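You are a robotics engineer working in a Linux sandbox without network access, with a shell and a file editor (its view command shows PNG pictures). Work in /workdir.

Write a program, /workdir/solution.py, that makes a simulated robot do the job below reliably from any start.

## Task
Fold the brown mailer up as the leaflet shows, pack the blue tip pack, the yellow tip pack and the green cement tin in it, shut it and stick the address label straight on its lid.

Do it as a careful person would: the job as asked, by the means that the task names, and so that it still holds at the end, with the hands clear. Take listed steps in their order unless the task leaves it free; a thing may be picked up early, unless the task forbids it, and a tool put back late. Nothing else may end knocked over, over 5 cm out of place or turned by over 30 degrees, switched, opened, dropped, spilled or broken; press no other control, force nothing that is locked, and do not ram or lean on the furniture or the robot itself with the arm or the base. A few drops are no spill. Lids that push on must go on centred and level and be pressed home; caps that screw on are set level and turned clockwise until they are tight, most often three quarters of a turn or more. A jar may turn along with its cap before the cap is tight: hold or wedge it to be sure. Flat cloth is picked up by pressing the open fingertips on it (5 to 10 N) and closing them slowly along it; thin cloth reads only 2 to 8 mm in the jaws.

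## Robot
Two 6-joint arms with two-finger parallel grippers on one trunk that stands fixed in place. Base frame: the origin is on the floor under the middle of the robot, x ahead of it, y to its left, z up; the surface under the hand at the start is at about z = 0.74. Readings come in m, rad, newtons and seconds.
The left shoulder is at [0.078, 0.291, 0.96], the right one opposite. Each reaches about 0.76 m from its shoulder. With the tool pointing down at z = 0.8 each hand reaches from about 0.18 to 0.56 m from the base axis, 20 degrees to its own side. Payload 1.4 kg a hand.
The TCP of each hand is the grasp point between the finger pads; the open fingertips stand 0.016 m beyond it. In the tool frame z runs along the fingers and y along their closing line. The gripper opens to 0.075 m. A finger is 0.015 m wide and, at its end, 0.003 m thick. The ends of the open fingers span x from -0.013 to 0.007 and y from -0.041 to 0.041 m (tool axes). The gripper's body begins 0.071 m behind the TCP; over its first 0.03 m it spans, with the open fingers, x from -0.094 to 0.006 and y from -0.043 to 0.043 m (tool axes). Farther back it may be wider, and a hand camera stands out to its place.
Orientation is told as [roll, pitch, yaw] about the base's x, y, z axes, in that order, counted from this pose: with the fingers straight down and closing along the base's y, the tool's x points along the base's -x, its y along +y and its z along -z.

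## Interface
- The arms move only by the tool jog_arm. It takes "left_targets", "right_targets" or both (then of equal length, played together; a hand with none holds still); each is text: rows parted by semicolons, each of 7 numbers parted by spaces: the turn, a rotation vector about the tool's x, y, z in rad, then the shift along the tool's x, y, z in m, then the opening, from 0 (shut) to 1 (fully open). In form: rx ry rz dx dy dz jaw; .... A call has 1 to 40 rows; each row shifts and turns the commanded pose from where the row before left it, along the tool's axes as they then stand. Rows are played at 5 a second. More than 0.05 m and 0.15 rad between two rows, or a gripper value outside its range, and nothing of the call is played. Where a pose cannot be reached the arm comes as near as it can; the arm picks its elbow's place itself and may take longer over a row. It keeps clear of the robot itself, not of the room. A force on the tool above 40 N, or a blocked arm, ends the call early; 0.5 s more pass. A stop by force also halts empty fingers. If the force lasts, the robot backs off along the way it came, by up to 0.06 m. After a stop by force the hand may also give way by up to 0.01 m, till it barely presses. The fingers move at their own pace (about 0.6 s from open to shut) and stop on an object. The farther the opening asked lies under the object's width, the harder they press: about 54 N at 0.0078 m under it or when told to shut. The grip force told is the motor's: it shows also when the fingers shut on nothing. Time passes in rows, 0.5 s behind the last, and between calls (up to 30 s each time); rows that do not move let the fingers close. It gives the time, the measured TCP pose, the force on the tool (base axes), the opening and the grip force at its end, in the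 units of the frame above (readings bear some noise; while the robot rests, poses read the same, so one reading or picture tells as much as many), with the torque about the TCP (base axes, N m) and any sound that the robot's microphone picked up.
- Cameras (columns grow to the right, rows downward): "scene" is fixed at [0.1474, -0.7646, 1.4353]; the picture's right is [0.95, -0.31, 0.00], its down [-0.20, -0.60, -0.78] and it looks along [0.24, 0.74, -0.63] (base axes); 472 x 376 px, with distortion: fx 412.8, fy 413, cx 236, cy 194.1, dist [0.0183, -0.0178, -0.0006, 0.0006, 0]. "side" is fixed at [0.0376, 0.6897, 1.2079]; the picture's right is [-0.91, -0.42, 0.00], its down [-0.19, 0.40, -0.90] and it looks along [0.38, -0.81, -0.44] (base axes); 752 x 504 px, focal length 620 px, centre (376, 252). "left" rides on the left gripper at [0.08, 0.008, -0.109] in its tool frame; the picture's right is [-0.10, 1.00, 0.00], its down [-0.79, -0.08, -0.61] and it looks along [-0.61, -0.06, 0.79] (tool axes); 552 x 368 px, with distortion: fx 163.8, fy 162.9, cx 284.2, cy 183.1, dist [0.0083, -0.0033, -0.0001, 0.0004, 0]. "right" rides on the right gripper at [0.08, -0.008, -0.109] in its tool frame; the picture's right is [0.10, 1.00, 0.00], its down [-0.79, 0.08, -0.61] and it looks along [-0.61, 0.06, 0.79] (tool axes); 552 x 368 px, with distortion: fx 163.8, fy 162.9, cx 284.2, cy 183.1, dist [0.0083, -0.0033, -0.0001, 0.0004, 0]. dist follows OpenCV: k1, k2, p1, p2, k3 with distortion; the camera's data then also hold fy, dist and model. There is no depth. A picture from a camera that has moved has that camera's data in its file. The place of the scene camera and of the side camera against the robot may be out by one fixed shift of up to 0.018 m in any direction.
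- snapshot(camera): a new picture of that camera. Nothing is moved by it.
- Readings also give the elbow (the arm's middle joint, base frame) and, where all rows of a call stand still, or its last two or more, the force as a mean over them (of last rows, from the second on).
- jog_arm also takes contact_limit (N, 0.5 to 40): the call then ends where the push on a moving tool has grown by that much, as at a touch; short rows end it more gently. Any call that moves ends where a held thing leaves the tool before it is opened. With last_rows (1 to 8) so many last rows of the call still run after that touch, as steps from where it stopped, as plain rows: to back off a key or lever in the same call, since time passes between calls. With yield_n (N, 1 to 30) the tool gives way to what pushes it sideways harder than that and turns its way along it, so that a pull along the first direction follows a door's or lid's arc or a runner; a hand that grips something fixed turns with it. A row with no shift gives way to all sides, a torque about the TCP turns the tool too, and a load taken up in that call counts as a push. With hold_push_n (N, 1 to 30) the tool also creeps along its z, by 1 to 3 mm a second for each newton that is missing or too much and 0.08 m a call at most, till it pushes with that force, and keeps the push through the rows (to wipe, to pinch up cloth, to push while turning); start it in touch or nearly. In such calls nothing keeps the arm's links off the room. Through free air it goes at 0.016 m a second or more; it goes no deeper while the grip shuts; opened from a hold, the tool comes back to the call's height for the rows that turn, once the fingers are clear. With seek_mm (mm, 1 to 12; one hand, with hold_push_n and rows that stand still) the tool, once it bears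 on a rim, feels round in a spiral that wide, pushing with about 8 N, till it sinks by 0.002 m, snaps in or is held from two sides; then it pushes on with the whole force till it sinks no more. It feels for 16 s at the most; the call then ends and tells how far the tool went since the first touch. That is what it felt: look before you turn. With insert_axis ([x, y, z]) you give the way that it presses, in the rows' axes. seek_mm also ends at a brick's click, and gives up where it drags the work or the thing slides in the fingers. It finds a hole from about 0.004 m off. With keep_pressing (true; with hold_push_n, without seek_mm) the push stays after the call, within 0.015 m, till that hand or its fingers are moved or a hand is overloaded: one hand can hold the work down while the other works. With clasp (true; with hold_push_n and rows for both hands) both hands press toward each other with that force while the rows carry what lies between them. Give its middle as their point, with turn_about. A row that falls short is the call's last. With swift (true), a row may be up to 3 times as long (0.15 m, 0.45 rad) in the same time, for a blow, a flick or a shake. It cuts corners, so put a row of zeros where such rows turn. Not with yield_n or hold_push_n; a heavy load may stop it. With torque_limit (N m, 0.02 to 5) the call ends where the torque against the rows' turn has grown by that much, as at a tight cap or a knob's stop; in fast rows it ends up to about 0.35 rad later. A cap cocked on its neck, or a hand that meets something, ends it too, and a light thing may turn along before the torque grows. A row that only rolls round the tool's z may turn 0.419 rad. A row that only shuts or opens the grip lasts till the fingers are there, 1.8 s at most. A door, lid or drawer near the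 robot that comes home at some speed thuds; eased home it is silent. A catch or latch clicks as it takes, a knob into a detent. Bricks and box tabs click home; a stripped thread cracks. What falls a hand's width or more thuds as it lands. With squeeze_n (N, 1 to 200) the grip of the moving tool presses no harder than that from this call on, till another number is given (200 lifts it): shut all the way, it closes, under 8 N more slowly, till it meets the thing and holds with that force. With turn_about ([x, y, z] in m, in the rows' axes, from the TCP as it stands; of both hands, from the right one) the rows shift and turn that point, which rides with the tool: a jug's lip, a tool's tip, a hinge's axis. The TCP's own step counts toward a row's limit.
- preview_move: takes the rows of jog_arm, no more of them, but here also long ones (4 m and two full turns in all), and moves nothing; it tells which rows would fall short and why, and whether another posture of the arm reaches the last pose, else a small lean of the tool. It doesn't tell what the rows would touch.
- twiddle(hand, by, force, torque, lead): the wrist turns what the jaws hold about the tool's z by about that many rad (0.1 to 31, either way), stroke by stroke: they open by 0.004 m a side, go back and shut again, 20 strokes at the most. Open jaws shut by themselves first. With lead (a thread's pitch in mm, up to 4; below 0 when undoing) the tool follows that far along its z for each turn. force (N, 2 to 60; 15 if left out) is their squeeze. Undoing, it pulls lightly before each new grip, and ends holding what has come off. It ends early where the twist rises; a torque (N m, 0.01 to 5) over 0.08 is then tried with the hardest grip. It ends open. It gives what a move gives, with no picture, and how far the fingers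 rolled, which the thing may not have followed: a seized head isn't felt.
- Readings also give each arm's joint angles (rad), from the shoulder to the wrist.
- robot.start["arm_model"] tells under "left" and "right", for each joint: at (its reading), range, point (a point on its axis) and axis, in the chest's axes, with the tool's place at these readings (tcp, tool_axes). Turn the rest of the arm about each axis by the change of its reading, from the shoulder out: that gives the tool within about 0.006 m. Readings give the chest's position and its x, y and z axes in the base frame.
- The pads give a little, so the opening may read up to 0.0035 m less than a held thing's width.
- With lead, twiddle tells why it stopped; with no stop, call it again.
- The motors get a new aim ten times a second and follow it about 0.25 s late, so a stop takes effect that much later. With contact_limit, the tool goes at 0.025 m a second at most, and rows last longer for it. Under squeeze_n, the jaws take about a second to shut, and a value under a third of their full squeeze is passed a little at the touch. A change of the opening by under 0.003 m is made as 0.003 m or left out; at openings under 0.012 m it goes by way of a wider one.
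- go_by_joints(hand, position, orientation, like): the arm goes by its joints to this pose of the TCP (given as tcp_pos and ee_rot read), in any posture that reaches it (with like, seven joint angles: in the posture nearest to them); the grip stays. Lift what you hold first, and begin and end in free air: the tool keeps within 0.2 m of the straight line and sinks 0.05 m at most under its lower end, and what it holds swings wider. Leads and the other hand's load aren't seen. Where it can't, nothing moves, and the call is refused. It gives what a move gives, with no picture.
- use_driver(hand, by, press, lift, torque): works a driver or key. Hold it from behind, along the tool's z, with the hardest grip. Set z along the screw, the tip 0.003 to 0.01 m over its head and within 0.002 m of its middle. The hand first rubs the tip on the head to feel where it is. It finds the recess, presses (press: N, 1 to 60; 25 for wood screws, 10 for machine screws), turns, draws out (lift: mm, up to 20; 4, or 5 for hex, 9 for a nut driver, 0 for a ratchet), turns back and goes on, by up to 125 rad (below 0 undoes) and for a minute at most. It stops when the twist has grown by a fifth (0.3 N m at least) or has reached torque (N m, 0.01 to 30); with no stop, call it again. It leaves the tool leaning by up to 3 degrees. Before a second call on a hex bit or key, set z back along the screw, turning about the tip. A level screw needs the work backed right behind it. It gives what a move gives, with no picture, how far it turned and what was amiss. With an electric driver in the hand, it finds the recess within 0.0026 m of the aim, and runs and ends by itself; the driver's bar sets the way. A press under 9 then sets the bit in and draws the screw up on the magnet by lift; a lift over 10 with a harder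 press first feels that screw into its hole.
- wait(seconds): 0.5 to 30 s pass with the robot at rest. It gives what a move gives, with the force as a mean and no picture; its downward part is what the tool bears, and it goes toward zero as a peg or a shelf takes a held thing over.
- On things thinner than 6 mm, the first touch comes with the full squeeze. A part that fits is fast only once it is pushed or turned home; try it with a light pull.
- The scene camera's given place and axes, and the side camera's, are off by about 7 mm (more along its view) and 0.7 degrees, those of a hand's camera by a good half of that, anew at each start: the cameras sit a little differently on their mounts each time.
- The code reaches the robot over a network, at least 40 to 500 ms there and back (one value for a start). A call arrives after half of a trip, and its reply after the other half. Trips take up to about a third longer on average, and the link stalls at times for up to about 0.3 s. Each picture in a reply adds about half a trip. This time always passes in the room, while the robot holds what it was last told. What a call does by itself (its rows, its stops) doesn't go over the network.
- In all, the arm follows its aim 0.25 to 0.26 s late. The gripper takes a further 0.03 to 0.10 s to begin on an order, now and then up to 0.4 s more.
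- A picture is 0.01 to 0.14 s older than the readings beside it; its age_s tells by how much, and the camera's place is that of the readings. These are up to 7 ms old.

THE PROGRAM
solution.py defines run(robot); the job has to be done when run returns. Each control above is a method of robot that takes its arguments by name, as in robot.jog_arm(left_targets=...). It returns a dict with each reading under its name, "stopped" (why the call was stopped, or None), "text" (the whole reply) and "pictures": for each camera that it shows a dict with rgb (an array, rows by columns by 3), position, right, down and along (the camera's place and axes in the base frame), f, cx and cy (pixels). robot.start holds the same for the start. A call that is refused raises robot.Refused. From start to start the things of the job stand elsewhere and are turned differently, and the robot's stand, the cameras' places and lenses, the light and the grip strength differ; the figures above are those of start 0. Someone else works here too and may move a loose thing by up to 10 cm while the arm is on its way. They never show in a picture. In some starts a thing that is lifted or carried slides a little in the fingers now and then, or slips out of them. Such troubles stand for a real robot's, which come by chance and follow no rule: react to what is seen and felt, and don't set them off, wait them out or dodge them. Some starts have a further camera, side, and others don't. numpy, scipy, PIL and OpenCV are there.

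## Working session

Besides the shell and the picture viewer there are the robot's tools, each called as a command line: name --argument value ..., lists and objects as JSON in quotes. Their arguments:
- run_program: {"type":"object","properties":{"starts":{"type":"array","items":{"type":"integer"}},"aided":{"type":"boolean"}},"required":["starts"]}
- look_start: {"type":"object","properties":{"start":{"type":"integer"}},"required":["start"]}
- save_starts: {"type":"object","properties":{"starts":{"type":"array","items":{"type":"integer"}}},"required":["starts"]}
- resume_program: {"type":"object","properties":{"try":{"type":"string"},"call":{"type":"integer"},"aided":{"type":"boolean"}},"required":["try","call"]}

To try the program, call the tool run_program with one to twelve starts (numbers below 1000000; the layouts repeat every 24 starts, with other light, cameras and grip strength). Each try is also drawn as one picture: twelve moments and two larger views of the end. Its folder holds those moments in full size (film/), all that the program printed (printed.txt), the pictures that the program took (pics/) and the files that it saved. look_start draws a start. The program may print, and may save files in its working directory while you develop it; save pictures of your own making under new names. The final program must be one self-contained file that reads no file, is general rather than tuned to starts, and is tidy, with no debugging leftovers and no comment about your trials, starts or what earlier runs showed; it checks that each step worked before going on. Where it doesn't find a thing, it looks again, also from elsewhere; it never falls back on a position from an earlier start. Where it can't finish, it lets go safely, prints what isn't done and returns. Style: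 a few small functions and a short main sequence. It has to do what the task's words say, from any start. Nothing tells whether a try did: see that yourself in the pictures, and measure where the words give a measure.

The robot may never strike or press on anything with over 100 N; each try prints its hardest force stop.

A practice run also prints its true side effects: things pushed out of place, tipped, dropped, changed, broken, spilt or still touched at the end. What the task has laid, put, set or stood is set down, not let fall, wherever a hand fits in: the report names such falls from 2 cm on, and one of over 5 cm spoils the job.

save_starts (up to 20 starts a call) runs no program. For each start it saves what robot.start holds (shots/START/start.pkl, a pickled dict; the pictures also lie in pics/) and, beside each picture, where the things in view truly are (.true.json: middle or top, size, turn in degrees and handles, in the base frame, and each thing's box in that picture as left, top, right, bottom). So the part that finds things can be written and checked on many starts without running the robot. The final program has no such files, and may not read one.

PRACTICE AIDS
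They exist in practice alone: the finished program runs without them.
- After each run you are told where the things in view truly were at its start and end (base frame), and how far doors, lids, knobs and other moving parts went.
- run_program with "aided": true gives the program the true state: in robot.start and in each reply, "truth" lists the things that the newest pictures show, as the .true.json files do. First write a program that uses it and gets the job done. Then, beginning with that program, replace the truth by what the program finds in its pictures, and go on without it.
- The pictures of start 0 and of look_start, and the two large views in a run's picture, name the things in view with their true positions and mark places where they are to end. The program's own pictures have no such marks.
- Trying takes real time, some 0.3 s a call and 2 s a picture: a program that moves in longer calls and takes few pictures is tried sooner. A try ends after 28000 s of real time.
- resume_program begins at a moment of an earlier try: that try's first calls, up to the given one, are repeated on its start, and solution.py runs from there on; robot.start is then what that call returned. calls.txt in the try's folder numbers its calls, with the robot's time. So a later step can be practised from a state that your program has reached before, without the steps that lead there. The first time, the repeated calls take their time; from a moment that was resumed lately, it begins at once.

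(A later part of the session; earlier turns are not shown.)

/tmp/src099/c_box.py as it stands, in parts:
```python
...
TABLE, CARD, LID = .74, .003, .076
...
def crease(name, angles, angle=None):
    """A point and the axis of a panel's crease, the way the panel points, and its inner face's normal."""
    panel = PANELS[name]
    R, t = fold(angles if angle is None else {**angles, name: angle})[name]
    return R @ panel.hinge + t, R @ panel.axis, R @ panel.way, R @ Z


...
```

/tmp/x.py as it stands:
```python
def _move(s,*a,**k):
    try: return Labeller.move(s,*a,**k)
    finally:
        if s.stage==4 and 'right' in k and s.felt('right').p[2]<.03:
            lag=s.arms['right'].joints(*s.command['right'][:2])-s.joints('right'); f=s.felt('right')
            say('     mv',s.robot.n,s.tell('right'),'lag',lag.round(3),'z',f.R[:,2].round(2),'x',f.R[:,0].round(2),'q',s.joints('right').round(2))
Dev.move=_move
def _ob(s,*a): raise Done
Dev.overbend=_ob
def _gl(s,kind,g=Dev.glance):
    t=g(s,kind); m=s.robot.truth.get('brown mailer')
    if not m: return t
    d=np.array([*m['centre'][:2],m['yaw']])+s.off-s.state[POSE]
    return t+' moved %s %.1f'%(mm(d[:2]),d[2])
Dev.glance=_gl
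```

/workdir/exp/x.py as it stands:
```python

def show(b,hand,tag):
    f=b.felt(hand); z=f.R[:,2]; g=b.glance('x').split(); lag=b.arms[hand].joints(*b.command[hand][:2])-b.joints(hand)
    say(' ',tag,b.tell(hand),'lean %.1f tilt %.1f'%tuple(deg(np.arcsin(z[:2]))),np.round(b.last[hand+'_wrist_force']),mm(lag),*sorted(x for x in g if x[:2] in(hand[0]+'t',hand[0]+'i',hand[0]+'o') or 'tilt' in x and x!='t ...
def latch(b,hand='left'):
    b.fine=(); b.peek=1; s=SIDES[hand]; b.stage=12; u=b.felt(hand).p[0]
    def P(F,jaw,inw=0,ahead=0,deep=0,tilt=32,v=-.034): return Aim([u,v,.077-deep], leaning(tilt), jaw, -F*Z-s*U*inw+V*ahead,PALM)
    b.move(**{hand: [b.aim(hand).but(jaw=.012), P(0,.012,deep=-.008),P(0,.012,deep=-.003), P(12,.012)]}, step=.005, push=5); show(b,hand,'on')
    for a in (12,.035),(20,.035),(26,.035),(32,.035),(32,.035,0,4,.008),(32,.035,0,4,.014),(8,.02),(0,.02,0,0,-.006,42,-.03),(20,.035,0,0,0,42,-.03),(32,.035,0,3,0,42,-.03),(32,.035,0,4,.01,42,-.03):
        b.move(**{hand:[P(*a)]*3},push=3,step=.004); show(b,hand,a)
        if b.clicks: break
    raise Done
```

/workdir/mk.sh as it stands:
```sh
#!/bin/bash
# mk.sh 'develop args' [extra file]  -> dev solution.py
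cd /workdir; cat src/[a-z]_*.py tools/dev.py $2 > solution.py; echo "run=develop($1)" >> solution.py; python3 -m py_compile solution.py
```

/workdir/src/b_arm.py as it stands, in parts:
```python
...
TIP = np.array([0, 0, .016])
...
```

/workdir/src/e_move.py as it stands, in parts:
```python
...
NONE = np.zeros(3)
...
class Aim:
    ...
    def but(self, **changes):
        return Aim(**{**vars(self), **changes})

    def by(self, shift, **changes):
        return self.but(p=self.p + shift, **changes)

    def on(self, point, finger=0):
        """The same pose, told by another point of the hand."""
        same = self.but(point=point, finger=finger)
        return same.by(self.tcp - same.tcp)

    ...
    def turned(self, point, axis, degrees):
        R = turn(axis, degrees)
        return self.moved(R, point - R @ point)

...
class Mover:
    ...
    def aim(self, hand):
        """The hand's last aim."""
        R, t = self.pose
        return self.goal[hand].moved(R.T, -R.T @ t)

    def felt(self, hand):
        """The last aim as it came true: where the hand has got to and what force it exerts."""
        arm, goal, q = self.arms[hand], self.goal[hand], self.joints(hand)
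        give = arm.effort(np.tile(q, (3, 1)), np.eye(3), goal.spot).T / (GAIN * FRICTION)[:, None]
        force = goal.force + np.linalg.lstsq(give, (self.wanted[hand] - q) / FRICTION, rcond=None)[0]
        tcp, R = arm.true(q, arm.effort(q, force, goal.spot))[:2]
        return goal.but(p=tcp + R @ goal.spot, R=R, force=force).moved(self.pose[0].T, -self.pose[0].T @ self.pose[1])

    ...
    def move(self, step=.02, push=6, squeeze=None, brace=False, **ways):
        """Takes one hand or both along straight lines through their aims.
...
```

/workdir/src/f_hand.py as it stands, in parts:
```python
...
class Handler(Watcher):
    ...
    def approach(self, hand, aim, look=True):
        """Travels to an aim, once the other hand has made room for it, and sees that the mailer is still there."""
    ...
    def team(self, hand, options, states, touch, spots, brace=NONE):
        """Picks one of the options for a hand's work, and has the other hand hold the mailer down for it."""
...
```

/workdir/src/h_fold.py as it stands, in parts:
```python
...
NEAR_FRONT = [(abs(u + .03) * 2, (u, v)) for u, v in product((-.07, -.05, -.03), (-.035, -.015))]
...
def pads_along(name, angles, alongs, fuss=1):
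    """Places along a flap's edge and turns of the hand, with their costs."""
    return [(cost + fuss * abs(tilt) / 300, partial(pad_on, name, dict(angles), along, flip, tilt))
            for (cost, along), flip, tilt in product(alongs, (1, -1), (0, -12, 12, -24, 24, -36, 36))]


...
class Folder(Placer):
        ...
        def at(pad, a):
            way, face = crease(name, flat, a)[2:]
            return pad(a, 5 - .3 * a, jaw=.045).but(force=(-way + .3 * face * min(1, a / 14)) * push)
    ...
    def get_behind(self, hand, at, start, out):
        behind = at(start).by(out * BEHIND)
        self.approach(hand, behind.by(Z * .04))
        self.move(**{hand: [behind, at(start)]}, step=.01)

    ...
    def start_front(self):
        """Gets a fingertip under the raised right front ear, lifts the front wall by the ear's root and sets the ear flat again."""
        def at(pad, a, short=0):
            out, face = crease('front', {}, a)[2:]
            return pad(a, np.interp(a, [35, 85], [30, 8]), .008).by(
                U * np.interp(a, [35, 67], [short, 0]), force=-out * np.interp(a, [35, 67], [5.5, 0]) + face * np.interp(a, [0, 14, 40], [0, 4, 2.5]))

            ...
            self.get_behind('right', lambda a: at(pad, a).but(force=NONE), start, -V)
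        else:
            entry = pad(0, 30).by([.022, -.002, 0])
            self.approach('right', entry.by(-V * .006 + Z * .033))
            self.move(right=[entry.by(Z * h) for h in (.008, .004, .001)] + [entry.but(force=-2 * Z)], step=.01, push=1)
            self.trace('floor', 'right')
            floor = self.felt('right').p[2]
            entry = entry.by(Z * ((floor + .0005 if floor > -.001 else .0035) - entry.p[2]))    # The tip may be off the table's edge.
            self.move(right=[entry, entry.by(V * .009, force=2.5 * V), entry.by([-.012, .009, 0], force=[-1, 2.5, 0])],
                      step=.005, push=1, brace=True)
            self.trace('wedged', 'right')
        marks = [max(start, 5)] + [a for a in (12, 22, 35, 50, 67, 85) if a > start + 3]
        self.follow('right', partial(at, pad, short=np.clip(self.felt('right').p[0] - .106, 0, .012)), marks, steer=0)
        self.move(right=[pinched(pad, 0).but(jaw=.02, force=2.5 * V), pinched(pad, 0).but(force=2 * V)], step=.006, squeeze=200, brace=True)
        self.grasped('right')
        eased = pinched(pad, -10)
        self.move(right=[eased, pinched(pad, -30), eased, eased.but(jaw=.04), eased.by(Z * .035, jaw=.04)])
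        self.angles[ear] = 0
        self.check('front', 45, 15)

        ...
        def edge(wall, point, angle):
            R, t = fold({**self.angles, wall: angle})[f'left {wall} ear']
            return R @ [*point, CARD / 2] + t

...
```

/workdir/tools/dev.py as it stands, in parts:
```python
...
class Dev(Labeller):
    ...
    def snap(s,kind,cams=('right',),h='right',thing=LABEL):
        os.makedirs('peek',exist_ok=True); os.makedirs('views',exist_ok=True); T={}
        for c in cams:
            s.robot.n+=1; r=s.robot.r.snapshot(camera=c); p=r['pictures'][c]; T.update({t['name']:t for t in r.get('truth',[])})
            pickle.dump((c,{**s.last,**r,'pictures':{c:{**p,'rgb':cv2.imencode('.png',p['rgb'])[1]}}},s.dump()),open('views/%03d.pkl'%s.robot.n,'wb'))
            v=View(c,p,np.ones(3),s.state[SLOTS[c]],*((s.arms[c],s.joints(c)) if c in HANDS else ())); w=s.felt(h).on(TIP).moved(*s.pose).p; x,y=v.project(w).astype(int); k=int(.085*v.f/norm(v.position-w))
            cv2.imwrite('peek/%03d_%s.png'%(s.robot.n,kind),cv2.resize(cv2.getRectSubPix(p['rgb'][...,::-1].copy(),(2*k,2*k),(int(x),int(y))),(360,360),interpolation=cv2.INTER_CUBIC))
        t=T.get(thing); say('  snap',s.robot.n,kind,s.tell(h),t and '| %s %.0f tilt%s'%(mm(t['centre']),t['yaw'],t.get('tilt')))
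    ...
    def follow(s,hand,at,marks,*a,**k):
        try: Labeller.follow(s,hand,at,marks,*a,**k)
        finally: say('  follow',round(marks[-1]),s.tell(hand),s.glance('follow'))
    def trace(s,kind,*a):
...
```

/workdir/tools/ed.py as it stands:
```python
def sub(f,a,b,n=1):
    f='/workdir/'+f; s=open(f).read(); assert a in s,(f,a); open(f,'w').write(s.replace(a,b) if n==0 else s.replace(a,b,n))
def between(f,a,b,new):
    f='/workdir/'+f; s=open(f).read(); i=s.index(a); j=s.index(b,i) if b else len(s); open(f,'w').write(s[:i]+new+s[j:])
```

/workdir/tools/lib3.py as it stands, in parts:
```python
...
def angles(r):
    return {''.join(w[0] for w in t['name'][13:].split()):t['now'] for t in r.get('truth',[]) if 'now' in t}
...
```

resume_program --try "140_start132" --call 66 --aided true

```text
start 132: the program ran to its end; ended at 231 s after 123 calls; force stops 0; side effects: parcel is still touched; picture: runs/146_start132/film.png
truly, at the start (base frame, m): brown mailer middle [0.434, -0.084, 0.741], turned -81.0 degrees; blue tip pack middle [0.406, 0.233, 0.749], turned 107.0 degrees; brown mailer inside top [0.437, -0.083, 0.743], turned -81.0 degrees; yellow tip pack middle [0.589, 0.238, 0.749], turned 104.0 degrees; green cement tin middle [0.498, 0.234, 0.748], turned -135.0 degrees; address label middle [0.57, -0.384, 0.815], turned -115.0 degrees; white dye bottle middle [0.385, -0.63, 0.782], turned -90.0 degrees; brown mailer right front ear middle [0.362, -0.217, 0.741], turned to -0.0 degrees (shut 90.0, open 0.0); brown mailer right inner wall middle [0.467, -0.295, 0.741], turned to 0.0 degrees (shut 90.0, open 0.0); brown mailer right wall top middle [0.461, -0.257, 0.741], turned to 0.0 degrees (shut 90.0, open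 0.0); dauber brush middle [0.495, -0.63, 0.778], turned 90.0 degrees; brown mailer right outer wall middle [0.455, -0.217, 0.741], turned to -0.0 degrees (shut 90.0, open 0.0); brown polish tin middle [0.385, -0.72, 0.757], turned 90.0 degrees; label feeder middle [0.594, -0.395, 0.777], turned -115.0 degrees; brown mailer front wall middle [0.342, -0.098, 0.741], turned to -0.0 degrees (shut 90.0, open 0.0); black polish lid middle [0.495, -0.72, 0.747], turned 90.0 degrees
truly, at the end (base frame, m): brown mailer middle [0.425, -0.074, 0.741], turned -76.0 degrees; blue tip pack middle [0.406, 0.233, 0.749], turned 107.0 degrees; brown mailer inside top [0.429, -0.073, 0.743], turned -76.0 degrees; yellow tip pack middle [0.589, 0.238, 0.749], turned 104.0 degrees; green cement tin middle [0.498, 0.234, 0.748], turned -135.0 degrees; address label middle [0.57, -0.384, 0.815], turned -115.0 degrees; brown mailer left outer wall middle [0.393, 0.057, 0.742], turned to 0.2 degrees (shut 90.0, open 0.0); brown mailer right front ear middle [0.365, -0.211, 0.749], turned to 16.6 degrees (shut 90.0, open 0.0); brown mailer left front ear middle [0.307, 0.021, 0.742], turned to -0.0 degrees (shut 90.0, open 0.0); brown mailer right outer wall middle [0.457, -0.205, 0.742], turned to 0.0 degrees (shut 90.0, open 0.0); brown mailer front wall middle [0.335, -0.096, 0.742], turned to 0.2 degrees (shut 90.0, open 0.0); brown mailer left wall top middle [0.383, 0.096, 0.742], turned to 0.1 degrees (shut 90.0, open 0.0); brown mailer right wall top middle [0.467, -0.243, 0.742], turned to -0.0 degrees (shut 90.0, open 0.0); brown mailer left back ear middle [0.485, 0.065, 0.742], turned to 0.2 degrees (shut 90.0, open 0.0); brown mailer back wall middle [0.516, -0.051, 0.741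], turned to -0.0 degrees (shut 90.0, open 0.0); brown mailer right inner wall middle [0.476, -0.282, 0.742], turned to -0.1 degrees (shut 90.0, open 0.0)
truly, parts that move: brown mailer right front ear turns from 90 (shut) to 0 (open) degrees: -0 at the start, -0 to 39.4 on the way, 16.6 at the end; brown mailer right inner wall turns from 90 (shut) to 0 (open) degrees: 0 at the start, -0.1 to 0 on the way, -0.1 at the end; brown mailer right wall top turns from 90 (shut) to 0 (open) degrees: 0 at the start, 0 to 0.1 on the way, -0 at the end; brown mailer right outer wall turns from 90 (shut) to 0 (open) degrees: -0 at the start, -0 to -0 on the way, 0 at the end; brown mailer front wall turns from 90 (shut) to 0 (open) degrees: -0 at the start, -0 to 13.5 on the way, 0.2 at the end; brown mailer left outer wall turns from 90 (shut) to 0 (open) degrees: -0 at the start, -0 to 0.2 on the way, 0.2 at the end; brown mailer left wall top turns from 90 (shut) to 0 (open) degrees: 0.1 at the start, 0.1 to 0.1 on the way, 0.1 at the end; brown mailer left inner wall turns from 90 (shut) to 0 (open) degrees: -0 at the start, -0 to -0 on the way, -0 at the end
Trying again, as a move was cut short: stopped in row 2 (right hand): the arm was blocked (hand on something outside); the commanded pose is now the measured one.
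Trying again, as the right hand missed its grip.
FAILED at stage 4 the right hand missed its grip
```

```bash
cd /workdir && grep -v 'found\|pair\|anchor\|astray\|look\| mv' runs/146_start132/log.txt | sed 's/ w[0-9.]* l \[.*|/ |/' | cut -c1-150 | tail -n +4 | head -36
```

```text
  pried 77 r [134 -83 33] d[-1 0 -2] F[-6 0 -2] w45.5 | [418 -78 741] -81 tilt0 rfe39 moved [0 0] -0.1
  floor 89 r [126 -134 1] d[0 -2 1] F[1 6 -10] w29.9 | [418 -78 741] -81 tilt0 rfe15 moved [-1 1] 0.0
  wedged 91 r [130 -129 4] d[16 -7 3] F[-2 10 -10] w30.1 | [418 -78 741] -81 tilt0 rfe15 moved [-1 1] 0.0
  NOTE 93 stopped in row 2 (right hand): the arm was blocked (hand on something outside); the commanded pose is now the measured one
  follow 85 r [126 -119 35] d[0 0 0] F[0 0 0] w29.9 | [420 -77 742] -80 tilt0 rfe17 moved [1 2] 1.0
  FAILED 96 a move was cut short: stopped in row 2 (right hand): the arm was blocked (hand on something outside); the commanded pose is now the measur
  floor 123 r [126 -134 1] d[0 -3 1] F[1 7 -10] w29.9 | [420 -77 741] -80 tilt0 rfe17 moved [1 1] -0.1
  wedged 125 r [118 -122 4] d[4 1 2] F[-2 5 -4] w30.1 | [420 -77 741] -80 tilt0 rfe17 moved [1 1] -0.1
   step 12 r [124 -113 16] d[8 11 8] F[-2 4 1] | [422 -76 741] -79 tilt0 FR7 rfe25 moved [3 2] 0.9
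   step 22 r [121 -111 26] d[5 10 6] F[-2 3 -1] | [422 -76 742] -79 tilt0 FR14 rfe37 moved [3 2] 0.9
   step 35 r [108 -94 46] d[-8 19 10] F[0 1 -3] | [422 -76 741] -79 tilt0 rfe16 moved [3 2] 0.9
   step 50 r [115 -110 46] d[5 -8 -3] F[1 2 -3] | [422 -76 741] -79 tilt0 rfe16 moved [3 2] 0.9
   step 67 r [106 -90 58] d[2 -6 -2] F[0 0 0] | [422 -76 741] -79 tilt0 rfe16 moved [3 2] 0.9
   step 85 r [103 -64 66] d[-1 -1 -1] F[0 0 0] | [422 -76 741] -79 tilt0 rfe16 moved [3 2] 0.9
  follow 85 r [103 -64 66] d[-1 -1 -1] F[0 0 0] w29.9 | [422 -76 741] -79 tilt0 rfe16 moved [3 2] 0.9
  pinch 140 r [112 -46 64] d[-3 15 4] F[0 1 -1] w0.0 | [422 -76 741] -79 tilt0 rfe16 moved [3 2] 0.9
  FAILED 141 the right hand missed its grip
  floor 171 r [127 -135 1] d[1 -3 1] F[1 6 -9] w29.9 | [422 -76 741] -79 tilt0 rfe16 moved [1 1] -0.6
  wedged 173 r [119 -120 4] d[5 3 2] F[-2 2 -2] w30.1 | [423 -76 741] -78 tilt0 rfe18 moved [2 1] 0.4
   step 12 r [124 -110 18] d[8 14 10] F[-2 5 0] | [425 -74 741] -76 tilt0 FR8 rfe29 moved [4 3] 2.4
   step 22 r [121 -111 25] d[5 10 4] F[-2 -1 2] | [425 -74 742] -76 tilt0 FR12 rfe38 moved [4 3] 2.4
   step 35 r [107 -85 53] d[-9 28 18] F[0 1 -2] | [425 -74 741] -76 tilt0 rfe17 moved [4 3] 2.4
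   step 50 r [114 -106 48] d[4 -4 -2] F[1 1 -2] | [425 -74 741] -76 tilt0 rfe17 moved [4 3] 2.4
   step 67 r [108 -90 60] d[4 -6 -1] F[0 0 0] | [425 -74 741] -76 tilt0 rfe17 moved [4 3] 2.4
   step 85 r [103 -64 67] d[-1 0 1] F[0 0 0] | [425 -74 741] -76 tilt0 rfe17 moved [4 3] 2.4
  follow 85 r [103 -64 67] d[-1 0 1] F[0 0 0] w29.9 | [425 -74 741] -76 tilt0 rfe17 moved [4 3] 2.4
  pinch 188 r [112 -46 63] d[-3 16 4] F[0 0 0] w0.0 | [425 -74 741] -76 tilt0 rfe17 moved [4 3] 2.4
  FAILED 189 the right hand missed its grip
GAVE UP
```

```bash
cd /workdir && cat > /tmp/e.py <<'E'
from ed import *
sub('src/h_fold.py','entry.by([-.012, .009, 0], force=[-1, 2.5, 0])','entry.by([-.021, .009, 0], force=[-3, 3.5, 1])')
sub('src/h_fold.py','def at(pad, a, short=0):','def at(pad, a, deeper=0):')
sub('src/h_fold.py','U * np.interp(a, [35, 67], [short, 0])','V * np.interp(a, [50, 85], [deeper, 0])')
sub('src/h_fold.py','''        self.follow('right', partial(at, pad, short=np.clip(self.felt('right').p[0] - .106, 0, .012)), marks, steer=0)
''','''        given_way = (self.felt('right').p - self.aim('right').p)[1] + .001
        self.follow('right', partial(at, pad, deeper=np.clip(given_way, 0, .007)), marks, steer=0)
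''')
E
PYTHONPATH=tools python3 /tmp/e.py; ./mk.sh "source='140',stage=3,stop=4,tries=3,peek=1,fine=(4,),steps=(4,)" /tmp/x.py
```

```text
(no output)
```

resume_program --try "140_start132" --call 66 --aided true

```text
start 132: the program ran to its end; ended at 198 s after 90 calls; force stops 0; side effects: parcel is still touched; picture: runs/147_start132/film.png
truly, at the start (base frame, m): brown mailer middle [0.434, -0.084, 0.741], turned -81.0 degrees; blue tip pack middle [0.406, 0.233, 0.749], turned 107.0 degrees; brown mailer inside top [0.437, -0.083, 0.743], turned -81.0 degrees; yellow tip pack middle [0.589, 0.238, 0.749], turned 104.0 degrees; green cement tin middle [0.498, 0.234, 0.748], turned -135.0 degrees; address label middle [0.57, -0.384, 0.815], turned -115.0 degrees; white dye bottle middle [0.385, -0.63, 0.782], turned -90.0 degrees; brown mailer right front ear middle [0.362, -0.217, 0.741], turned to -0.0 degrees (shut 90.0, open 0.0); brown mailer right inner wall middle [0.467, -0.295, 0.741], turned to 0.0 degrees (shut 90.0, open 0.0); brown mailer right wall top middle [0.461, -0.257, 0.741], turned to 0.0 degrees (shut 90.0, open 0.0); dauber brush middle [0.495, -0.63, 0.778], turned 90.0 degrees; brown mailer right outer wall middle [0.455, -0.217, 0.741], turned to -0.0 degrees (shut 90.0, open 0.0); brown polish tin middle [0.385, -0.72, 0.757], turned 90.0 degrees; label feeder middle [0.594, -0.395, 0.777], turned -115.0 degrees; brown mailer front wall middle [0.342, -0.098, 0.741], turned to -0.0 degrees (shut 90.0, open 0.0); black polish lid middle [0.495, -0.72, 0.747], turned 90.0 degrees
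truly, at the end (base frame, m): brown mailer middle [0.424, -0.074, 0.741], turned -77.0 degrees; blue tip pack middle [0.406, 0.233, 0.749], turned 107.0 degrees; brown mailer inside top [0.428, -0.073, 0.743], turned -77.0 degrees; yellow tip pack middle [0.589, 0.238, 0.749], turned 104.0 degrees; green cement tin middle [0.498, 0.234, 0.748], turned -135.0 degrees; address label middle [0.57, -0.384, 0.815], turned -115.0 degrees; brown mailer left outer wall middle [0.394, 0.058, 0.742], turned to 0.0 degrees (shut 90.0, open 0.0); brown mailer left front ear middle [0.317, 0.025, 0.766], turned to 0.0 degrees (shut 90.0, open 0.0); brown mailer right front ear middle [0.37, -0.209, 0.765], turned to -1.6 degrees (shut 90.0, open 0.0); brown mailer front wall middle [0.343, -0.092, 0.766], turned to 43.4 degrees (shut 90.0, open 0.0); brown mailer left wall top middle [0.385, 0.097, 0.742], turned to 0.1 degrees (shut 90.0, open 0.0); brown mailer left back ear middle [0.486, 0.064, 0.742], turned to 0.0 degrees (shut 90.0, open 0.0); brown mailer back wall middle [0.515, -0.053, 0.742], turned to 0.0 degrees (shut 90.0, open 0.0); brown mailer right outer wall middle [0.454, -0.205, 0.742], turned to 0.0 degrees (shut 90.0, open 0.0); brown mailer left inner wall middle [0.376, 0.135, 0.742], turned to -0.0 degrees (shut 90.0, open 0.0); brown mailer right wall top middle [0.463, -0.244, 0.742], turned to 0.0 degrees (shut 90.0, open 0.0)
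truly, parts that move: brown mailer right front ear turns from 90 (shut) to 0 (open) degrees: -0 at the start, -1.6 to 39.4 on the way, -1.6 at the end; brown mailer right inner wall turns from 90 (shut) to 0 (open) degrees: 0 at the start, 0 to 0 on the way, -0 at the end; brown mailer right wall top turns from 90 (shut) to 0 (open) degrees: 0 at the start, 0 to 0.1 on the way, 0 at the end; brown mailer right outer wall turns from 90 (shut) to 0 (open) degrees: -0 at the start, -0 to -0 on the way, 0 at the end; brown mailer front wall turns from 90 (shut) to 0 (open) degrees: -0 at the start, -0 to 81.8 on the way, 43.4 at the end; brown mailer left outer wall turns from 90 (shut) to 0 (open) degrees: -0 at the start, -0 to -0 on the way, 0 at the end; brown mailer left wall top turns from 90 (shut) to 0 (open) degrees: 0.1 at the start, 0.1 to 0.1 on the way, 0.1 at the end; brown mailer left inner wall turns from 90 (shut) to 0 (open) degrees: -0 at the start, -0 to -0 on the way, -0 at the end
Trying again, as the right hand missed its grip.
```

```bash
cd /workdir && grep -v 'found\|pair\|anchor\|astray\|look\| mv' runs/147_start132/log.txt | sed 's/ w[0-9.]* l \[.*|/ |/' | cut -c1-150 | tail -n +4 | head -36
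```

```text
  pried 77 r [135 -82 33] d[0 1 -2] F[-6 0 -2] w45.5 | [418 -78 741] -81 tilt0 rfe39 moved [0 -1] -0.1
  floor 89 r [125 -134 1] d[-1 -2 1] F[1 6 -9] w29.9 | [418 -78 741] -81 tilt0 rfe15 moved [-1 1] -0.0
  wedged 91 r [110 -118 5] d[5 5 3] F[-4 4 -1] w30.1 | [419 -77 741] -80 tilt0 rfe18 moved [0 2] 1.0
   step 12 r [114 -114 14] d[10 5 6] F[-2 8 -2] | [421 -76 741] -79 tilt0 FR9 rfe19 moved [2 3] 2.0
   step 22 r [110 -115 20] d[6 0 -1] F[-2 3 0] | [421 -76 741] -79 tilt0 FR13 rfe19 moved [2 3] 2.0
   step 35 r [96 -91 44] d[-8 16 9] F[0 3 -3] | [421 -76 741] -79 tilt0 rfe17 moved [2 3] 2.0
   step 50 r [99 -95 47] d[-5 1 -3] F[1 -1 -1] | [421 -76 741] -79 tilt0 rfe17 moved [2 3] 2.0
   step 67 r [103 -83 58] d[-1 -2 -3] F[0 -1 1] | [421 -76 741] -79 tilt0 rfe17 moved [2 3] 2.0
   step 85 r [102 -62 64] d[-2 2 -2] F[0 -1 1] | [421 -76 741] -79 tilt0 rfe17 moved [2 3] 2.0
  follow 85 r [102 -62 64] d[-2 2 -2] F[0 -1 1] w29.9 | [421 -76 741] -79 tilt0 rfe17 moved [2 3] 2.0
  pinch 106 r [112 -46 61] d[-3 15 1] F[0 -1 1] w0.0 | [421 -76 741] -79 tilt0 rfe17 moved [2 3] 2.0
  FAILED 107 the right hand missed its grip
  floor 134 r [126 -134 1] d[0 -2 1] F[2 6 -11] w29.9 | [421 -76 741] -79 tilt0 rfe16 moved [1 1] 0.3
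  wedged 136 r [111 -117 5] d[6 6 3] F[-4 2 0] w30.4 | [421 -75 741] -79 tilt0 FR5 rfe16 moved [1 2] 0.3
   step 12 r [117 -111 15] d[13 6 6] F[-3 5 1] | [424 -74 741] -77 tilt0 FR12 rfe16 moved [4 3] 2.3
   step 22 r [115 -108 24] d[11 6 3] F[-3 2 2] | [424 -74 741] -77 tilt0 FR19 rfe17 moved [4 3] 2.3
   step 35 r [113 -106 36] d[9 1 0] F[-2 3 0] | [424 -74 742] -77 tilt0 FR27 rfe22 moved [4 3] 2.3
   step 50 r [112 -102 45] d[8 -7 -4] F[-2 3 1] | [424 -74 741] -77 tilt0 FR38 rfe22 moved [4 3] 2.3
   step 67 r [112 -89 58] d[8 -8 -3] F[-1 3 2] | [424 -74 741] -77 tilt0 FR54 rfe22 moved [4 3] 2.3
   step 85 r [111 -65 68] d[7 -2 1] F[-1 3 -1] | [424 -74 741] -77 tilt0 FR75 rfe22 moved [4 3] 2.3
  follow 85 r [111 -65 68] d[7 -2 1] F[-1 3 -1] w30.4 | [424 -74 741] -77 tilt0 FR76 rfe22 moved [4 3] 2.3
  pinch 151 r [111 -58 67] d[-4 3 7] F[1 4 -6] w1.8 | [424 -74 741] -77 tilt0 FR82 moved [4 3] 2.3
STOP 156
```

```bash
cd /workdir && cat > /tmp/e.py <<'E'
from ed import *
between('src/h_fold.py','    def start_front(self):','        self.move(right=[pinched(pad, 0).but(jaw=.02','''    def wedge(self, entry):
        """Slides a fingertip along the table, under the raised right front ear and toward its root.
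        If the card is met farther in than expected, it has another go; it gives by how much."""
        self.approach('right', entry.by(-V * .006 + Z * .033))
        self.move(right=[entry.by(Z * h) for h in (.008, .004, .001)] + [entry.but(force=-2 * Z)], step=.01, push=1)
        self.trace('floor', 'right')
        floor, deeper = self.felt('right').p[2], 0
        entry = entry.by(Z * ((floor + .0005 if floor > -.001 else .0035) - entry.p[2]))    # The tip may be off the table's edge.
        for _ in range(2):
            way = [entry.by(Z * .001), entry.by(V * .009, force=2.5 * V), entry.by([-.021, .009, 0], force=[-3, 3.5, 1])]
            self.move(right=[aim.by(V * deeper) for aim in way], step=.005, push=1, brace=True)
            self.trace('wedged', 'right')
            beyond = self.felt('right').p[1] - self.aim('right').p[1]
            if deeper or beyond < .001:
                return deeper
            deeper = min(beyond + .002, .008)

    def start_front(self):
        """Gets a fingertip under the raised right front ear, lifts the front wall by the ear's root and sets the ear flat again."""
        def at(pad, a, deeper=0):
            out, face = crease('front', {}, a)[2:]
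            force = -out * np.interp(a, [35, 67], [5.5, 0]) + face * np.interp(a, [0, 14, 40], [0, 4, 2.5])
            return pad(a, np.interp(a, [35, 85], [30, 8]), .008).by(V * np.interp(a, [50, 85], [deeper, 0]), force=force)

        def pinched(pad, a):
            hinge, axis = crease(ear, {'front': 85})[:2]
            return pad(85, 5, .015, CARD).on(TIP).by(.011 * U, jaw=0).turned(hinge, axis, a)
        ear, start, pads = 'right front ear', self.angles['front'], pads_along('front', {}, [(0, -.104)], 20)
        options = [(cost, [at(pad, 5), at(pad, 50), pinched(pad, -30)]) for cost, pad in pads]
        pad = pads[self.team('right', options, [{}, {'front': 50}, {'front': 85}], ['front', ear], NEAR_FRONT, -4 * V)][1]
        if start > 9:
            self.get_behind('right', lambda a: at(pad, a).but(force=NONE), start, -V)
        lifting = partial(at, pad, deeper=0 if start > 9 else self.wedge(pad(0, 30).by([.022, -.002, 0])))
        self.follow('right', lifting, [max(start, 5)] + [a for a in (12, 22, 35, 50, 67, 85) if a > start + 3], steer=0)
''')
E
PYTHONPATH=tools python3 /tmp/e.py; sed -n '/def start_front/,/def stand_front/p' src/h_fold.py | tail -12; ./mk.sh "source='140',stage=3,stop=4,tries=3,peek=1,fine=(4,),steps=(4,)" /tmp/x.py
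```

```text
        if start > 9:
            self.get_behind('right', lambda a: at(pad, a).but(force=NONE), start, -V)
        lifting = partial(at, pad, deeper=0 if start > 9 else self.wedge(pad(0, 30).by([.022, -.002, 0])))
        self.follow('right', lifting, [max(start, 5)] + [a for a in (12, 22, 35, 50, 67, 85) if a > start + 3], steer=0)
        self.move(right=[pinched(pad, 0).but(jaw=.02, force=2.5 * V), pinched(pad, 0).but(force=2 * V)], step=.006, squeeze=200, brace=True)
        self.grasped('right')
        eased = pinched(pad, -10)
        self.move(right=[eased, pinched(pad, -30), eased, eased.but(jaw=.04), eased.by(Z * .035, jaw=.04)])
        self.angles[ear] = 0
        self.check('front', 45, 15)

    def stand_front(self):
```

resume_program --try "140_start132" --call 66 --aided true

```text
start 132: the program ran to its end; ended at 242 s after 102 calls; force stops 0; side effects: parcel is still touched; picture: runs/148_start132/film.png
truly, at the start (base frame, m): brown mailer middle [0.434, -0.084, 0.741], turned -81.0 degrees; blue tip pack middle [0.406, 0.233, 0.749], turned 107.0 degrees; brown mailer inside top [0.437, -0.083, 0.743], turned -81.0 degrees; yellow tip pack middle [0.589, 0.238, 0.749], turned 104.0 degrees; green cement tin middle [0.498, 0.234, 0.748], turned -135.0 degrees; address label middle [0.57, -0.384, 0.815], turned -115.0 degrees; white dye bottle middle [0.385, -0.63, 0.782], turned -90.0 degrees; brown mailer right front ear middle [0.362, -0.217, 0.741], turned to -0.0 degrees (shut 90.0, open 0.0); brown mailer right inner wall middle [0.467, -0.295, 0.741], turned to 0.0 degrees (shut 90.0, open 0.0); brown mailer right wall top middle [0.461, -0.257, 0.741], turned to 0.0 degrees (shut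 90.0, open 0.0); dauber brush middle [0.495, -0.63, 0.778], turned 90.0 degrees; brown mailer right outer wall middle [0.455, -0.217, 0.741], turned to -0.0 degrees (shut 90.0, open 0.0); brown polish tin middle [0.385, -0.72, 0.757], turned 90.0 degrees; label feeder middle [0.594, -0.395, 0.777], turned -115.0 degrees; brown mailer front wall middle [0.342, -0.098, 0.741], turned to -0.0 degrees (shut 90.0, open 0.0); black polish lid middle [0.495, -0.72, 0.747], turned 90.0 degrees
truly, at the end (base frame, m): brown mailer middle [0.415, -0.074, 0.742], turned -80.0 degrees; blue tip pack middle [0.406, 0.233, 0.749], turned 107.0 degrees; brown mailer inside top [0.419, -0.074, 0.743], turned -80.0 degrees; yellow tip pack middle [0.589, 0.238, 0.749], turned 104.0 degrees; green cement tin middle [0.498, 0.234, 0.748], turned -135.0 degrees; address label middle [0.57, -0.384, 0.815], turned -115.0 degrees; brown mailer right front ear middle [0.346, -0.208, 0.749], turned to 16.0 degrees (shut 90.0, open 0.0); brown mailer left outer wall middle [0.391, 0.058, 0.742], turned to 0.0 degrees (shut 90.0, open 0.0); brown mailer left front ear middle [0.304, 0.028, 0.742], turned to 0.0 degrees (shut 90.0, open 0.0); brown mailer front wall middle [0.323, -0.091, 0.742], turned to 1.3 degrees (shut 90.0, open 0.0); brown mailer left wall top middle [0.384, 0.098, 0.742], turned to 0.1 degrees (shut 90.0, open 0.0); brown mailer left back ear middle [0.484, 0.06, 0.742], turned to 0.0 degrees (shut 90.0, open 0.0); brown mailer right outer wall middle [0.438, -0.207, 0.741], turned to -0.0 degrees (shut 90.0, open 0.0); brown mailer back wall middle [0.506, -0.058, 0.742], turned to -0.0 degrees (shut 90.0, open 0.0); brown mailer right wall top middle [0.445, -0.247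, 0.742], turned to 0.1 degrees (shut 90.0, open 0.0); brown mailer left inner wall middle [0.377, 0.136, 0.742], turned to -0.0 degrees (shut 90.0, open 0.0)
truly, parts that move: brown mailer right front ear turns from 90 (shut) to 0 (open) degrees: -0 at the start, -0 to 37.6 on the way, 16 at the end; brown mailer right inner wall turns from 90 (shut) to 0 (open) degrees: 0 at the start, 0 to 0 on the way, 0 at the end; brown mailer right wall top turns from 90 (shut) to 0 (open) degrees: 0 at the start, 0 to 0.1 on the way, 0.1 at the end; brown mailer right outer wall turns from 90 (shut) to 0 (open) degrees: -0 at the start, -0 to -0 on the way, -0 at the end; brown mailer front wall turns from 90 (shut) to 0 (open) degrees: -0 at the start, -0 to 2.1 on the way, 1.3 at the end; brown mailer left outer wall turns from 90 (shut) to 0 (open) degrees: -0 at the start, -0 to -0 on the way, 0 at the end; brown mailer left wall top turns from 90 (shut) to 0 (open) degrees: 0.1 at the start, 0.1 to 0.1 on the way, 0.1 at the end; brown mailer left inner wall turns from 90 (shut) to 0 (open) degrees: -0 at the start, -0 to -0 on the way, -0 at the end
Trying again, as a move was cut short: stopped in row 10 (right hand): the arm was blocked (hand on something outside); the commanded pose is now the measured one.
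Trying again, as a move was cut short: stopped in row 10 (right hand): the arm was blocked (hand on something outside); the commanded pose is now the measured one.
FAILED at stage 4 a move was cut short: stopped in row 10 (right hand): the arm was blocked (hand on something outside); the commanded pose is now the measured one
```

```bash
cd /workdir && grep -v 'found\|pair\|anchor\|astray\|look\| mv' runs/148_start132/log.txt | sed 's/ w[0-9.]* l \[.*|/ |/' | cut -c1-150 | tail -n +4 | head -36
```

```text
  pried 77 r [136 -82 32] d[1 1 -2] F[-6 0 -1] w45.5 | [418 -78 741] -81 tilt0 rfe38 moved [0 -1] -0.0
  floor 89 r [126 -133 1] d[0 -1 1] F[1 5 -9] w29.9 | [418 -78 741] -81 tilt0 rfe14 moved [-1 0] -0.1
  NOTE 91 stopped in row 10 (right hand): the arm was blocked (hand on something outside); the commanded pose is now the measured one
  FAILED 93 a move was cut short: stopped in row 10 (right hand): the arm was blocked (hand on something outside); the commanded pose is now the measu
  plan 0.395,-0.070,-80
  floor 120 r [126 -134 1] d[0 -2 1] F[1 3 -6] w29.9 | [421 -76 741] -80 tilt0 rfe16 moved [0 2] 0.0
  NOTE 122 stopped in row 10 (right hand): the arm was blocked (hand on something outside); the commanded pose is now the measured one
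  FAILED 124 a move was cut short: stopped in row 10 (right hand): the arm was blocked (hand on something outside); the commanded pose is now the meas
  plan 0.395,-0.070,-80
  plan 0.395,-0.070,-80
  floor 164 r [126 -134 1] d[0 -3 1] F[1 6 -9] w29.9 | [413 -75 741] -80 tilt0 rfe16 moved [-1 2] 0.2
  NOTE 166 stopped in row 10 (right hand): the arm was blocked (hand on something outside); the commanded pose is now the measured one
  FAILED 168 a move was cut short: stopped in row 10 (right hand): the arm was blocked (hand on something outside); the commanded pose is now the meas
GAVE UP
```

```bash
cd /workdir && cat > /tmp/e.py <<'E'
from ed import *
sub('src/h_fold.py','[entry.by(Z * .001), entry.by(V * .009, force=2.5 * V), ','[entry.by(Z * .002), entry.by([0, .01, .002], force=1.5 * V), ')
E
PYTHONPATH=tools python3 /tmp/e.py; ./mk.sh "source='140',stage=3,stop=4,tries=3,peek=1,fine=(4,),steps=(4,)" /tmp/x.py
```

```text
(no output)
```

resume_program --try "140_start132" --call 66 --aided true

```text
start 132: the program ran to its end; ended at 227 s after 107 calls; force stops 0; side effects: none; picture: runs/149_start132/film.png
truly, at the start (base frame, m): brown mailer middle [0.434, -0.084, 0.741], turned -81.0 degrees; blue tip pack middle [0.406, 0.233, 0.749], turned 107.0 degrees; brown mailer inside top [0.437, -0.083, 0.743], turned -81.0 degrees; yellow tip pack middle [0.589, 0.238, 0.749], turned 104.0 degrees; green cement tin middle [0.498, 0.234, 0.748], turned -135.0 degrees; address label middle [0.57, -0.384, 0.815], turned -115.0 degrees; white dye bottle middle [0.385, -0.63, 0.782], turned -90.0 degrees; brown mailer right front ear middle [0.362, -0.217, 0.741], turned to -0.0 degrees (shut 90.0, open 0.0); brown mailer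 right inner wall middle [0.467, -0.295, 0.741], turned to 0.0 degrees (shut 90.0, open 0.0); brown mailer right wall top middle [0.461, -0.257, 0.741], turned to 0.0 degrees (shut 90.0, open 0.0); dauber brush middle [0.495, -0.63, 0.778], turned 90.0 degrees; brown mailer right outer wall middle [0.455, -0.217, 0.741], turned to -0.0 degrees (shut 90.0, open 0.0); brown polish tin middle [0.385, -0.72, 0.757], turned 90.0 degrees; label feeder middle [0.594, -0.395, 0.777], turned -115.0 degrees; brown mailer front wall middle [0.342, -0.098, 0.741], turned to -0.0 degrees (shut 90.0, open 0.0); black polish lid middle [0.495, -0.72, 0.747], turned 90.0 degrees
truly, at the end (base frame, m): brown mailer middle [0.426, -0.074, 0.742], turned -79.0 degrees; blue tip pack middle [0.406, 0.233, 0.749], turned 107.0 degrees; brown mailer inside top [0.43, -0.073, 0.743], turned -79.0 degrees; yellow tip pack middle [0.589, 0.238, 0.749], turned 104.0 degrees; green cement tin middle [0.498, 0.234, 0.748], turned -135.0 degrees; address label middle [0.57, -0.384, 0.815], turned -115.0 degrees; brown mailer right front ear middle [0.36, -0.209, 0.75], turned to 16.7 degrees (shut 90.0, open 0.0); brown mailer left outer wall middle [0.4, 0.058, 0.741], turned to -0.0 degrees (shut 90.0, open 0.0); brown mailer left front ear middle [0.313, 0.026, 0.742], turned to 0.0 degrees (shut 90.0, open 0.0); brown mailer front wall middle [0.335, -0.092, 0.742], turned to 1.3 degrees (shut 90.0, open 0.0); brown mailer left wall top middle [0.392, 0.097, 0.742], turned to 0.1 degrees (shut 90.0, open 0.0); brown mailer left back ear middle [0.492, 0.062, 0.742], turned to 0.0 degrees (shut 90.0, open 0.0); brown mailer right outer wall middle [0.453, -0.207, 0.741], turned to -0.0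 degrees (shut 90.0, open 0.0); brown mailer back wall middle [0.518, -0.056, 0.741], turned to -0.0 degrees (shut 90.0, open 0.0); brown mailer right wall top middle [0.461, -0.246, 0.742], turned to 0.1 degrees (shut 90.0, open 0.0); brown mailer left inner wall middle [0.384, 0.136, 0.742], turned to -0.0 degrees (shut 90.0, open 0.0)
truly, parts that move: brown mailer right front ear turns from 90 (shut) to 0 (open) degrees: -0 at the start, -0 to 38.4 on the way, 16.7 at the end; brown mailer right inner wall turns from 90 (shut) to 0 (open) degrees: 0 at the start, 0 to 0 on the way, -0 at the end; brown mailer right wall top turns from 90 (shut) to 0 (open) degrees: 0 at the start, 0 to 0.1 on the way, 0.1 at the end; brown mailer right outer wall turns from 90 (shut) to 0 (open) degrees: -0 at the start, -0 to -0 on the way, -0 at the end; brown mailer front wall turns from 90 (shut) to 0 (open) degrees: -0 at the start, -0 to 10.9 on the way, 1.3 at the end; brown mailer left outer wall turns from 90 (shut) to 0 (open) degrees: -0 at the start, -0 to -0 on the way, -0 at the end; brown mailer left wall top turns from 90 (shut) to 0 (open) degrees: 0.1 at the start, 0.1 to 0.1 on the way, 0.1 at the end; brown mailer left inner wall turns from 90 (shut) to 0 (open) degrees: -0 at the start, -0 to -0 on the way, -0 at the end
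Trying again, as the right hand missed its grip.
Trying again, as a move was cut short: stopped in row 12 (right hand): the arm was blocked (hand on something outside); the commanded pose is now the measured one.
FAILED at stage 4 a move was cut short: stopped in row 9 (right hand): the arm was blocked (hand on something outside); the commanded pose is now the measured one
```

```bash
cd /workdir && grep -v 'found\|pair\|anchor\|astray\|look\| mv' runs/149_start132/log.txt | sed 's/ w[0-9.]* l \[.*|/ |/' | cut -c1-150 | tail -n +4 | head -36
```

```text
  pried 77 r [136 -82 32] d[1 1 -2] F[-6 -1 -1] w45.5 | [418 -78 741] -81 tilt0 rfe38 moved [1 0] -0.1
  floor 89 r [125 -133 1] d[-1 -1 1] F[1 5 -9] w29.9 | [418 -78 741] -81 tilt0 rfe15 moved [-1 1] -0.1
  wedged 91 r [115 -118 5] d[10 5 4] F[-5 3 -1] w30.1 | [419 -78 741] -81 tilt0 rfe18 moved [0 1] -0.1
  wedged 93 r [121 -116 6] d[16 0 4] F[-6 5 -3] w30.1 | [419 -78 741] -80 tilt0 rfe20 moved [0 1] 0.9
   step 12 r [122 -112 15] d[18 5 7] F[-4 6 0] | [420 -77 741] -80 tilt0 FR8 rfe24 moved [1 2] 0.9
   step 22 r [118 -114 22] d[14 1 1] F[-3 3 -1] | [420 -77 741] -80 tilt0 FR11 rfe32 moved [1 2] 0.9
   step 35 r [98 -94 41] d[-6 12 6] F[0 1 -2] | [420 -77 741] -80 tilt0 rfe15 moved [1 2] 0.9
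   step 50 r [101 -96 45] d[-3 -2 -5] F[0 -1 0] | [420 -77 741] -80 tilt0 rfe15 moved [1 2] 0.9
   step 67 r [104 -85 56] d[0 -4 -5] F[0 -1 1] | [420 -77 741] -80 tilt0 rfe15 moved [1 2] 0.9
   step 85 r [103 -65 65] d[-1 -2 -2] F[0 -1 1] | [420 -77 741] -80 tilt0 rfe15 moved [1 2] 0.9
  follow 85 r [103 -65 65] d[-1 -2 -2] F[0 -1 1] w29.9 | [420 -77 741] -80 tilt0 rfe15 moved [1 2] 0.9
  pinch 108 r [112 -47 61] d[-3 15 2] F[0 -1 1] w0.0 | [420 -77 741] -80 tilt0 rfe15 moved [1 2] 0.9
  FAILED 109 the right hand missed its grip
  floor 136 r [125 -133 1] d[-1 -2 1] F[1 5 -9] w29.9 | [420 -77 741] -80 tilt0 rfe15 moved [0 1] -0.4
  wedged 138 r [113 -118 5] d[8 4 4] F[-5 3 -1] w30.4 | [420 -77 741] -80 tilt0 rfe19 moved [0 1] -0.4
  NOTE 140 stopped in row 12 (right hand): the arm was blocked (hand on something outside); the commanded pose is now the measured one
  FAILED 142 a move was cut short: stopped in row 12 (right hand): the arm was blocked (hand on something outside); the commanded pose is now the meas
  floor 169 r [125 -134 1] d[-1 -2 1] F[2 7 -12] w29.9 | [424 -75 741] -79 tilt0 rfe17 moved [0 2] -0.3
  NOTE 171 stopped in row 9 (right hand): the arm was blocked (hand on something outside); the commanded pose is now the measured one
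  FAILED 173 a move was cut short: stopped in row 9 (right hand): the arm was blocked (hand on something outside); the commanded pose is now the measu
GAVE UP
```

```bash
cd /workdir && cat > /tmp/x2.py <<'E'
def _tr(s,kind,*a,t=Dev.trace):
    t(s,kind,*a)
    if kind in('wedged','step') or kind=='floor' and s.aim('right').p[1]<-.12:
        s.snap(kind+'R',('right',),thing='brown mailer')
        if kind=='step' and a[1]>30: raise Done
Dev.trace=_tr
E
cat /tmp/x.py /tmp/x2.py > /tmp/x3.py; ./mk.sh "source='140',stage=3,stop=4,tries=1,peek=1,fine=(4,),steps=(4,)" /tmp/x3.py
```

```text
(no output)
```

resume_program --try "140_start132" --call 66 --aided true

```text
start 132: the program ran to its end; ended at 148 s after 41 calls; force stops 0; side effects: parcel is still touched; parcel right front ear is still touched; picture: runs/150_start132/film.png
truly, at the start (base frame, m): brown mailer middle [0.434, -0.084, 0.741], turned -81.0 degrees; blue tip pack middle [0.406, 0.233, 0.749], turned 107.0 degrees; brown mailer inside top [0.437, -0.083, 0.743], turned -81.0 degrees; yellow tip pack middle [0.589, 0.238, 0.749], turned 104.0 degrees; green cement tin middle [0.498, 0.234, 0.748], turned -135.0 degrees; address label middle [0.57, -0.384, 0.815], turned -115.0 degrees; white dye bottle middle [0.385, -0.63, 0.782], turned -90.0 degrees; brown mailer right front ear middle [0.362, -0.217, 0.741], turned to -0.0 degrees (shut 90.0, open 0.0); brown mailer right inner wall middle [0.467, -0.295, 0.741], turned to 0.0 degrees (shut 90.0, open 0.0); brown mailer right wall top middle [0.461, -0.257, 0.741], turned to 0.0 degrees (shut 90.0, open 0.0); dauber brush middle [0.495, -0.63, 0.778], turned 90.0 degrees; brown mailer right outer wall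 middle [0.455, -0.217, 0.741], turned to -0.0 degrees (shut 90.0, open 0.0); brown polish tin middle [0.385, -0.72, 0.757], turned 90.0 degrees; label feeder middle [0.594, -0.395, 0.777], turned -115.0 degrees; brown mailer front wall middle [0.342, -0.098, 0.741], turned to -0.0 degrees (shut 90.0, open 0.0); black polish lid middle [0.495, -0.72, 0.747], turned 90.0 degrees
truly, at the end (base frame, m): brown mailer middle [0.419, -0.077, 0.742], turned -80.0 degrees; blue tip pack middle [0.406, 0.233, 0.749], turned 107.0 degrees; brown mailer inside top [0.423, -0.076, 0.743], turned -80.0 degrees; yellow tip pack middle [0.589, 0.238, 0.749], turned 104.0 degrees; green cement tin middle [0.498, 0.234, 0.748], turned -135.0 degrees; address label middle [0.57, -0.384, 0.815], turned -115.0 degrees; brown mailer right front ear middle [0.354, -0.204, 0.767], turned to 40.5 degrees (shut 90.0, open 0.0); brown mailer left outer wall middle [0.397, 0.056, 0.742], turned to 0.2 degrees (shut 90.0, open 0.0); brown mailer left front ear middle [0.31, 0.026, 0.75], turned to 0.0 degrees (shut 90.0, open 0.0); brown mailer front wall middle [0.329, -0.093, 0.751], turned to 14.4 degrees (shut 90.0, open 0.0); brown mailer left wall top middle [0.39, 0.095, 0.742], turned to 0.1 degrees (shut 90.0, open 0.0); brown mailer left back ear middle [0.489, 0.057, 0.742], turned to 0.2 degrees (shut 90.0, open 0.0); brown mailer right outer wall middle [0.442, -0.21, 0.742], turned to 0.0 degrees (shut 90.0, open 0.0); brown mailer back wall middle [0.511, -0.061, 0.742], turned to -0.0 degrees (shut 90.0, open 0.0); brown mailer right wall top middle [0.449, -0.249, 0.742], turned to 0.1 degrees (shut 90.0, open 0.0); brown mailer left inner wall middle [0.383, 0.134, 0.742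], turned to -0.0 degrees (shut 90.0, open 0.0)
truly, parts that move: brown mailer right front ear turns from 90 (shut) to 0 (open) degrees: -0 at the start, -0 to 40.5 on the way, 40.5 at the end; brown mailer right inner wall turns from 90 (shut) to 0 (open) degrees: 0 at the start, 0 to 0 on the way, -0 at the end; brown mailer right wall top turns from 90 (shut) to 0 (open) degrees: 0 at the start, 0 to 0.1 on the way, 0.1 at the end; brown mailer right outer wall turns from 90 (shut) to 0 (open) degrees: -0 at the start, -0 to -0 on the way, 0 at the end; brown mailer front wall turns from 90 (shut) to 0 (open) degrees: -0 at the start, -0 to 14.4 on the way, 14.4 at the end; brown mailer left outer wall turns from 90 (shut) to 0 (open) degrees: -0 at the start, -0 to 0.2 on the way, 0.2 at the end; brown mailer left wall top turns from 90 (shut) to 0 (open) degrees: 0.1 at the start, 0.1 to 0.1 on the way, 0.1 at the end; brown mailer left inner wall turns from 90 (shut) to 0 (open) degrees: -0 at the start, -0 to -0 on the way, -0 at the end
```

```bash
cd /workdir && grep -v 'found\|pair\|anchor\|astray\|look\| mv' runs/150_start132/log.txt | sed 's/ w[0-9.]* l \[.*|/ |/' | cut -c1-130 | tail -n +5 | head -36; ls runs/150_start132/peek | grep R
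```

```text
  floor 89 r [125 -133 1] d[-1 -2 1] F[1 5 -9] w29.9 | [418 -78 741] -81 tilt0 rfe14 moved [-1 0] -0.0
  snap 91 floorR r [125 -133 1] d[-1 -2 1] F[1 5 -9] w29.9 | [418 -78 741] -81 tilt0
  wedged 92 r [116 -117 6] d[11 5 5] F[-5 4 -3] w30.1 | [419 -78 741] -81 tilt0 rfe17 moved [0 0] -0.0
  snap 94 wedgedR r [116 -117 6] d[11 5 5] F[-5 4 -3] w30.1 | [419 -78 741] -81 tilt0
  wedged 95 r [124 -115 6] d[19 0 4] F[-6 4 -1] w30.1 | [419 -77 741] -81 tilt0 rfe20 moved [0 1] -0.0
  snap 97 wedgedR r [124 -115 6] d[19 0 4] F[-6 4 -1] w30.1 | [419 -77 741] -81 tilt0
   step 12 r [125 -114 15] d[21 3 6] F[-4 6 0] | [419 -77 741] -80 tilt0 FR7 rfe24 moved [0 1] 1.0
  snap 100 stepR r [125 -114 15] d[21 3 6] F[-4 6 0] w30.4 | [419 -77 741] -80 tilt0
   step 22 r [121 -114 22] d[17 -1 1] F[-3 4 -1] | [419 -77 741] -80 tilt0 FR11 rfe34 moved [0 1] 1.0
  snap 103 stepR r [121 -114 22] d[17 -1 1] F[-3 4 -1] w30.1 | [419 -77 741] -80 tilt0
   step 35 r [118 -115 30] d[14 -9 -6] F[-2 2 1] | [419 -77 742] -80 tilt0 FR14 rfe40 moved [0 1] 1.0
  snap 106 stepR r [118 -115 30] d[14 -9 -6] F[-2 2 1] w30.1 | [419 -77 742] -80 tilt0
  follow 85 r [118 -115 30] d[14 -9 -6] F[-2 2 1] w30.1 | [419 -77 742] -80 tilt0 FR14 rfe40 moved [0 1] 1.0
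STOP 107
091_floorR.png
094_wedgedR.png
097_wedgedR.png
100_stepR.png
103_stepR.png
106_stepR.png
```

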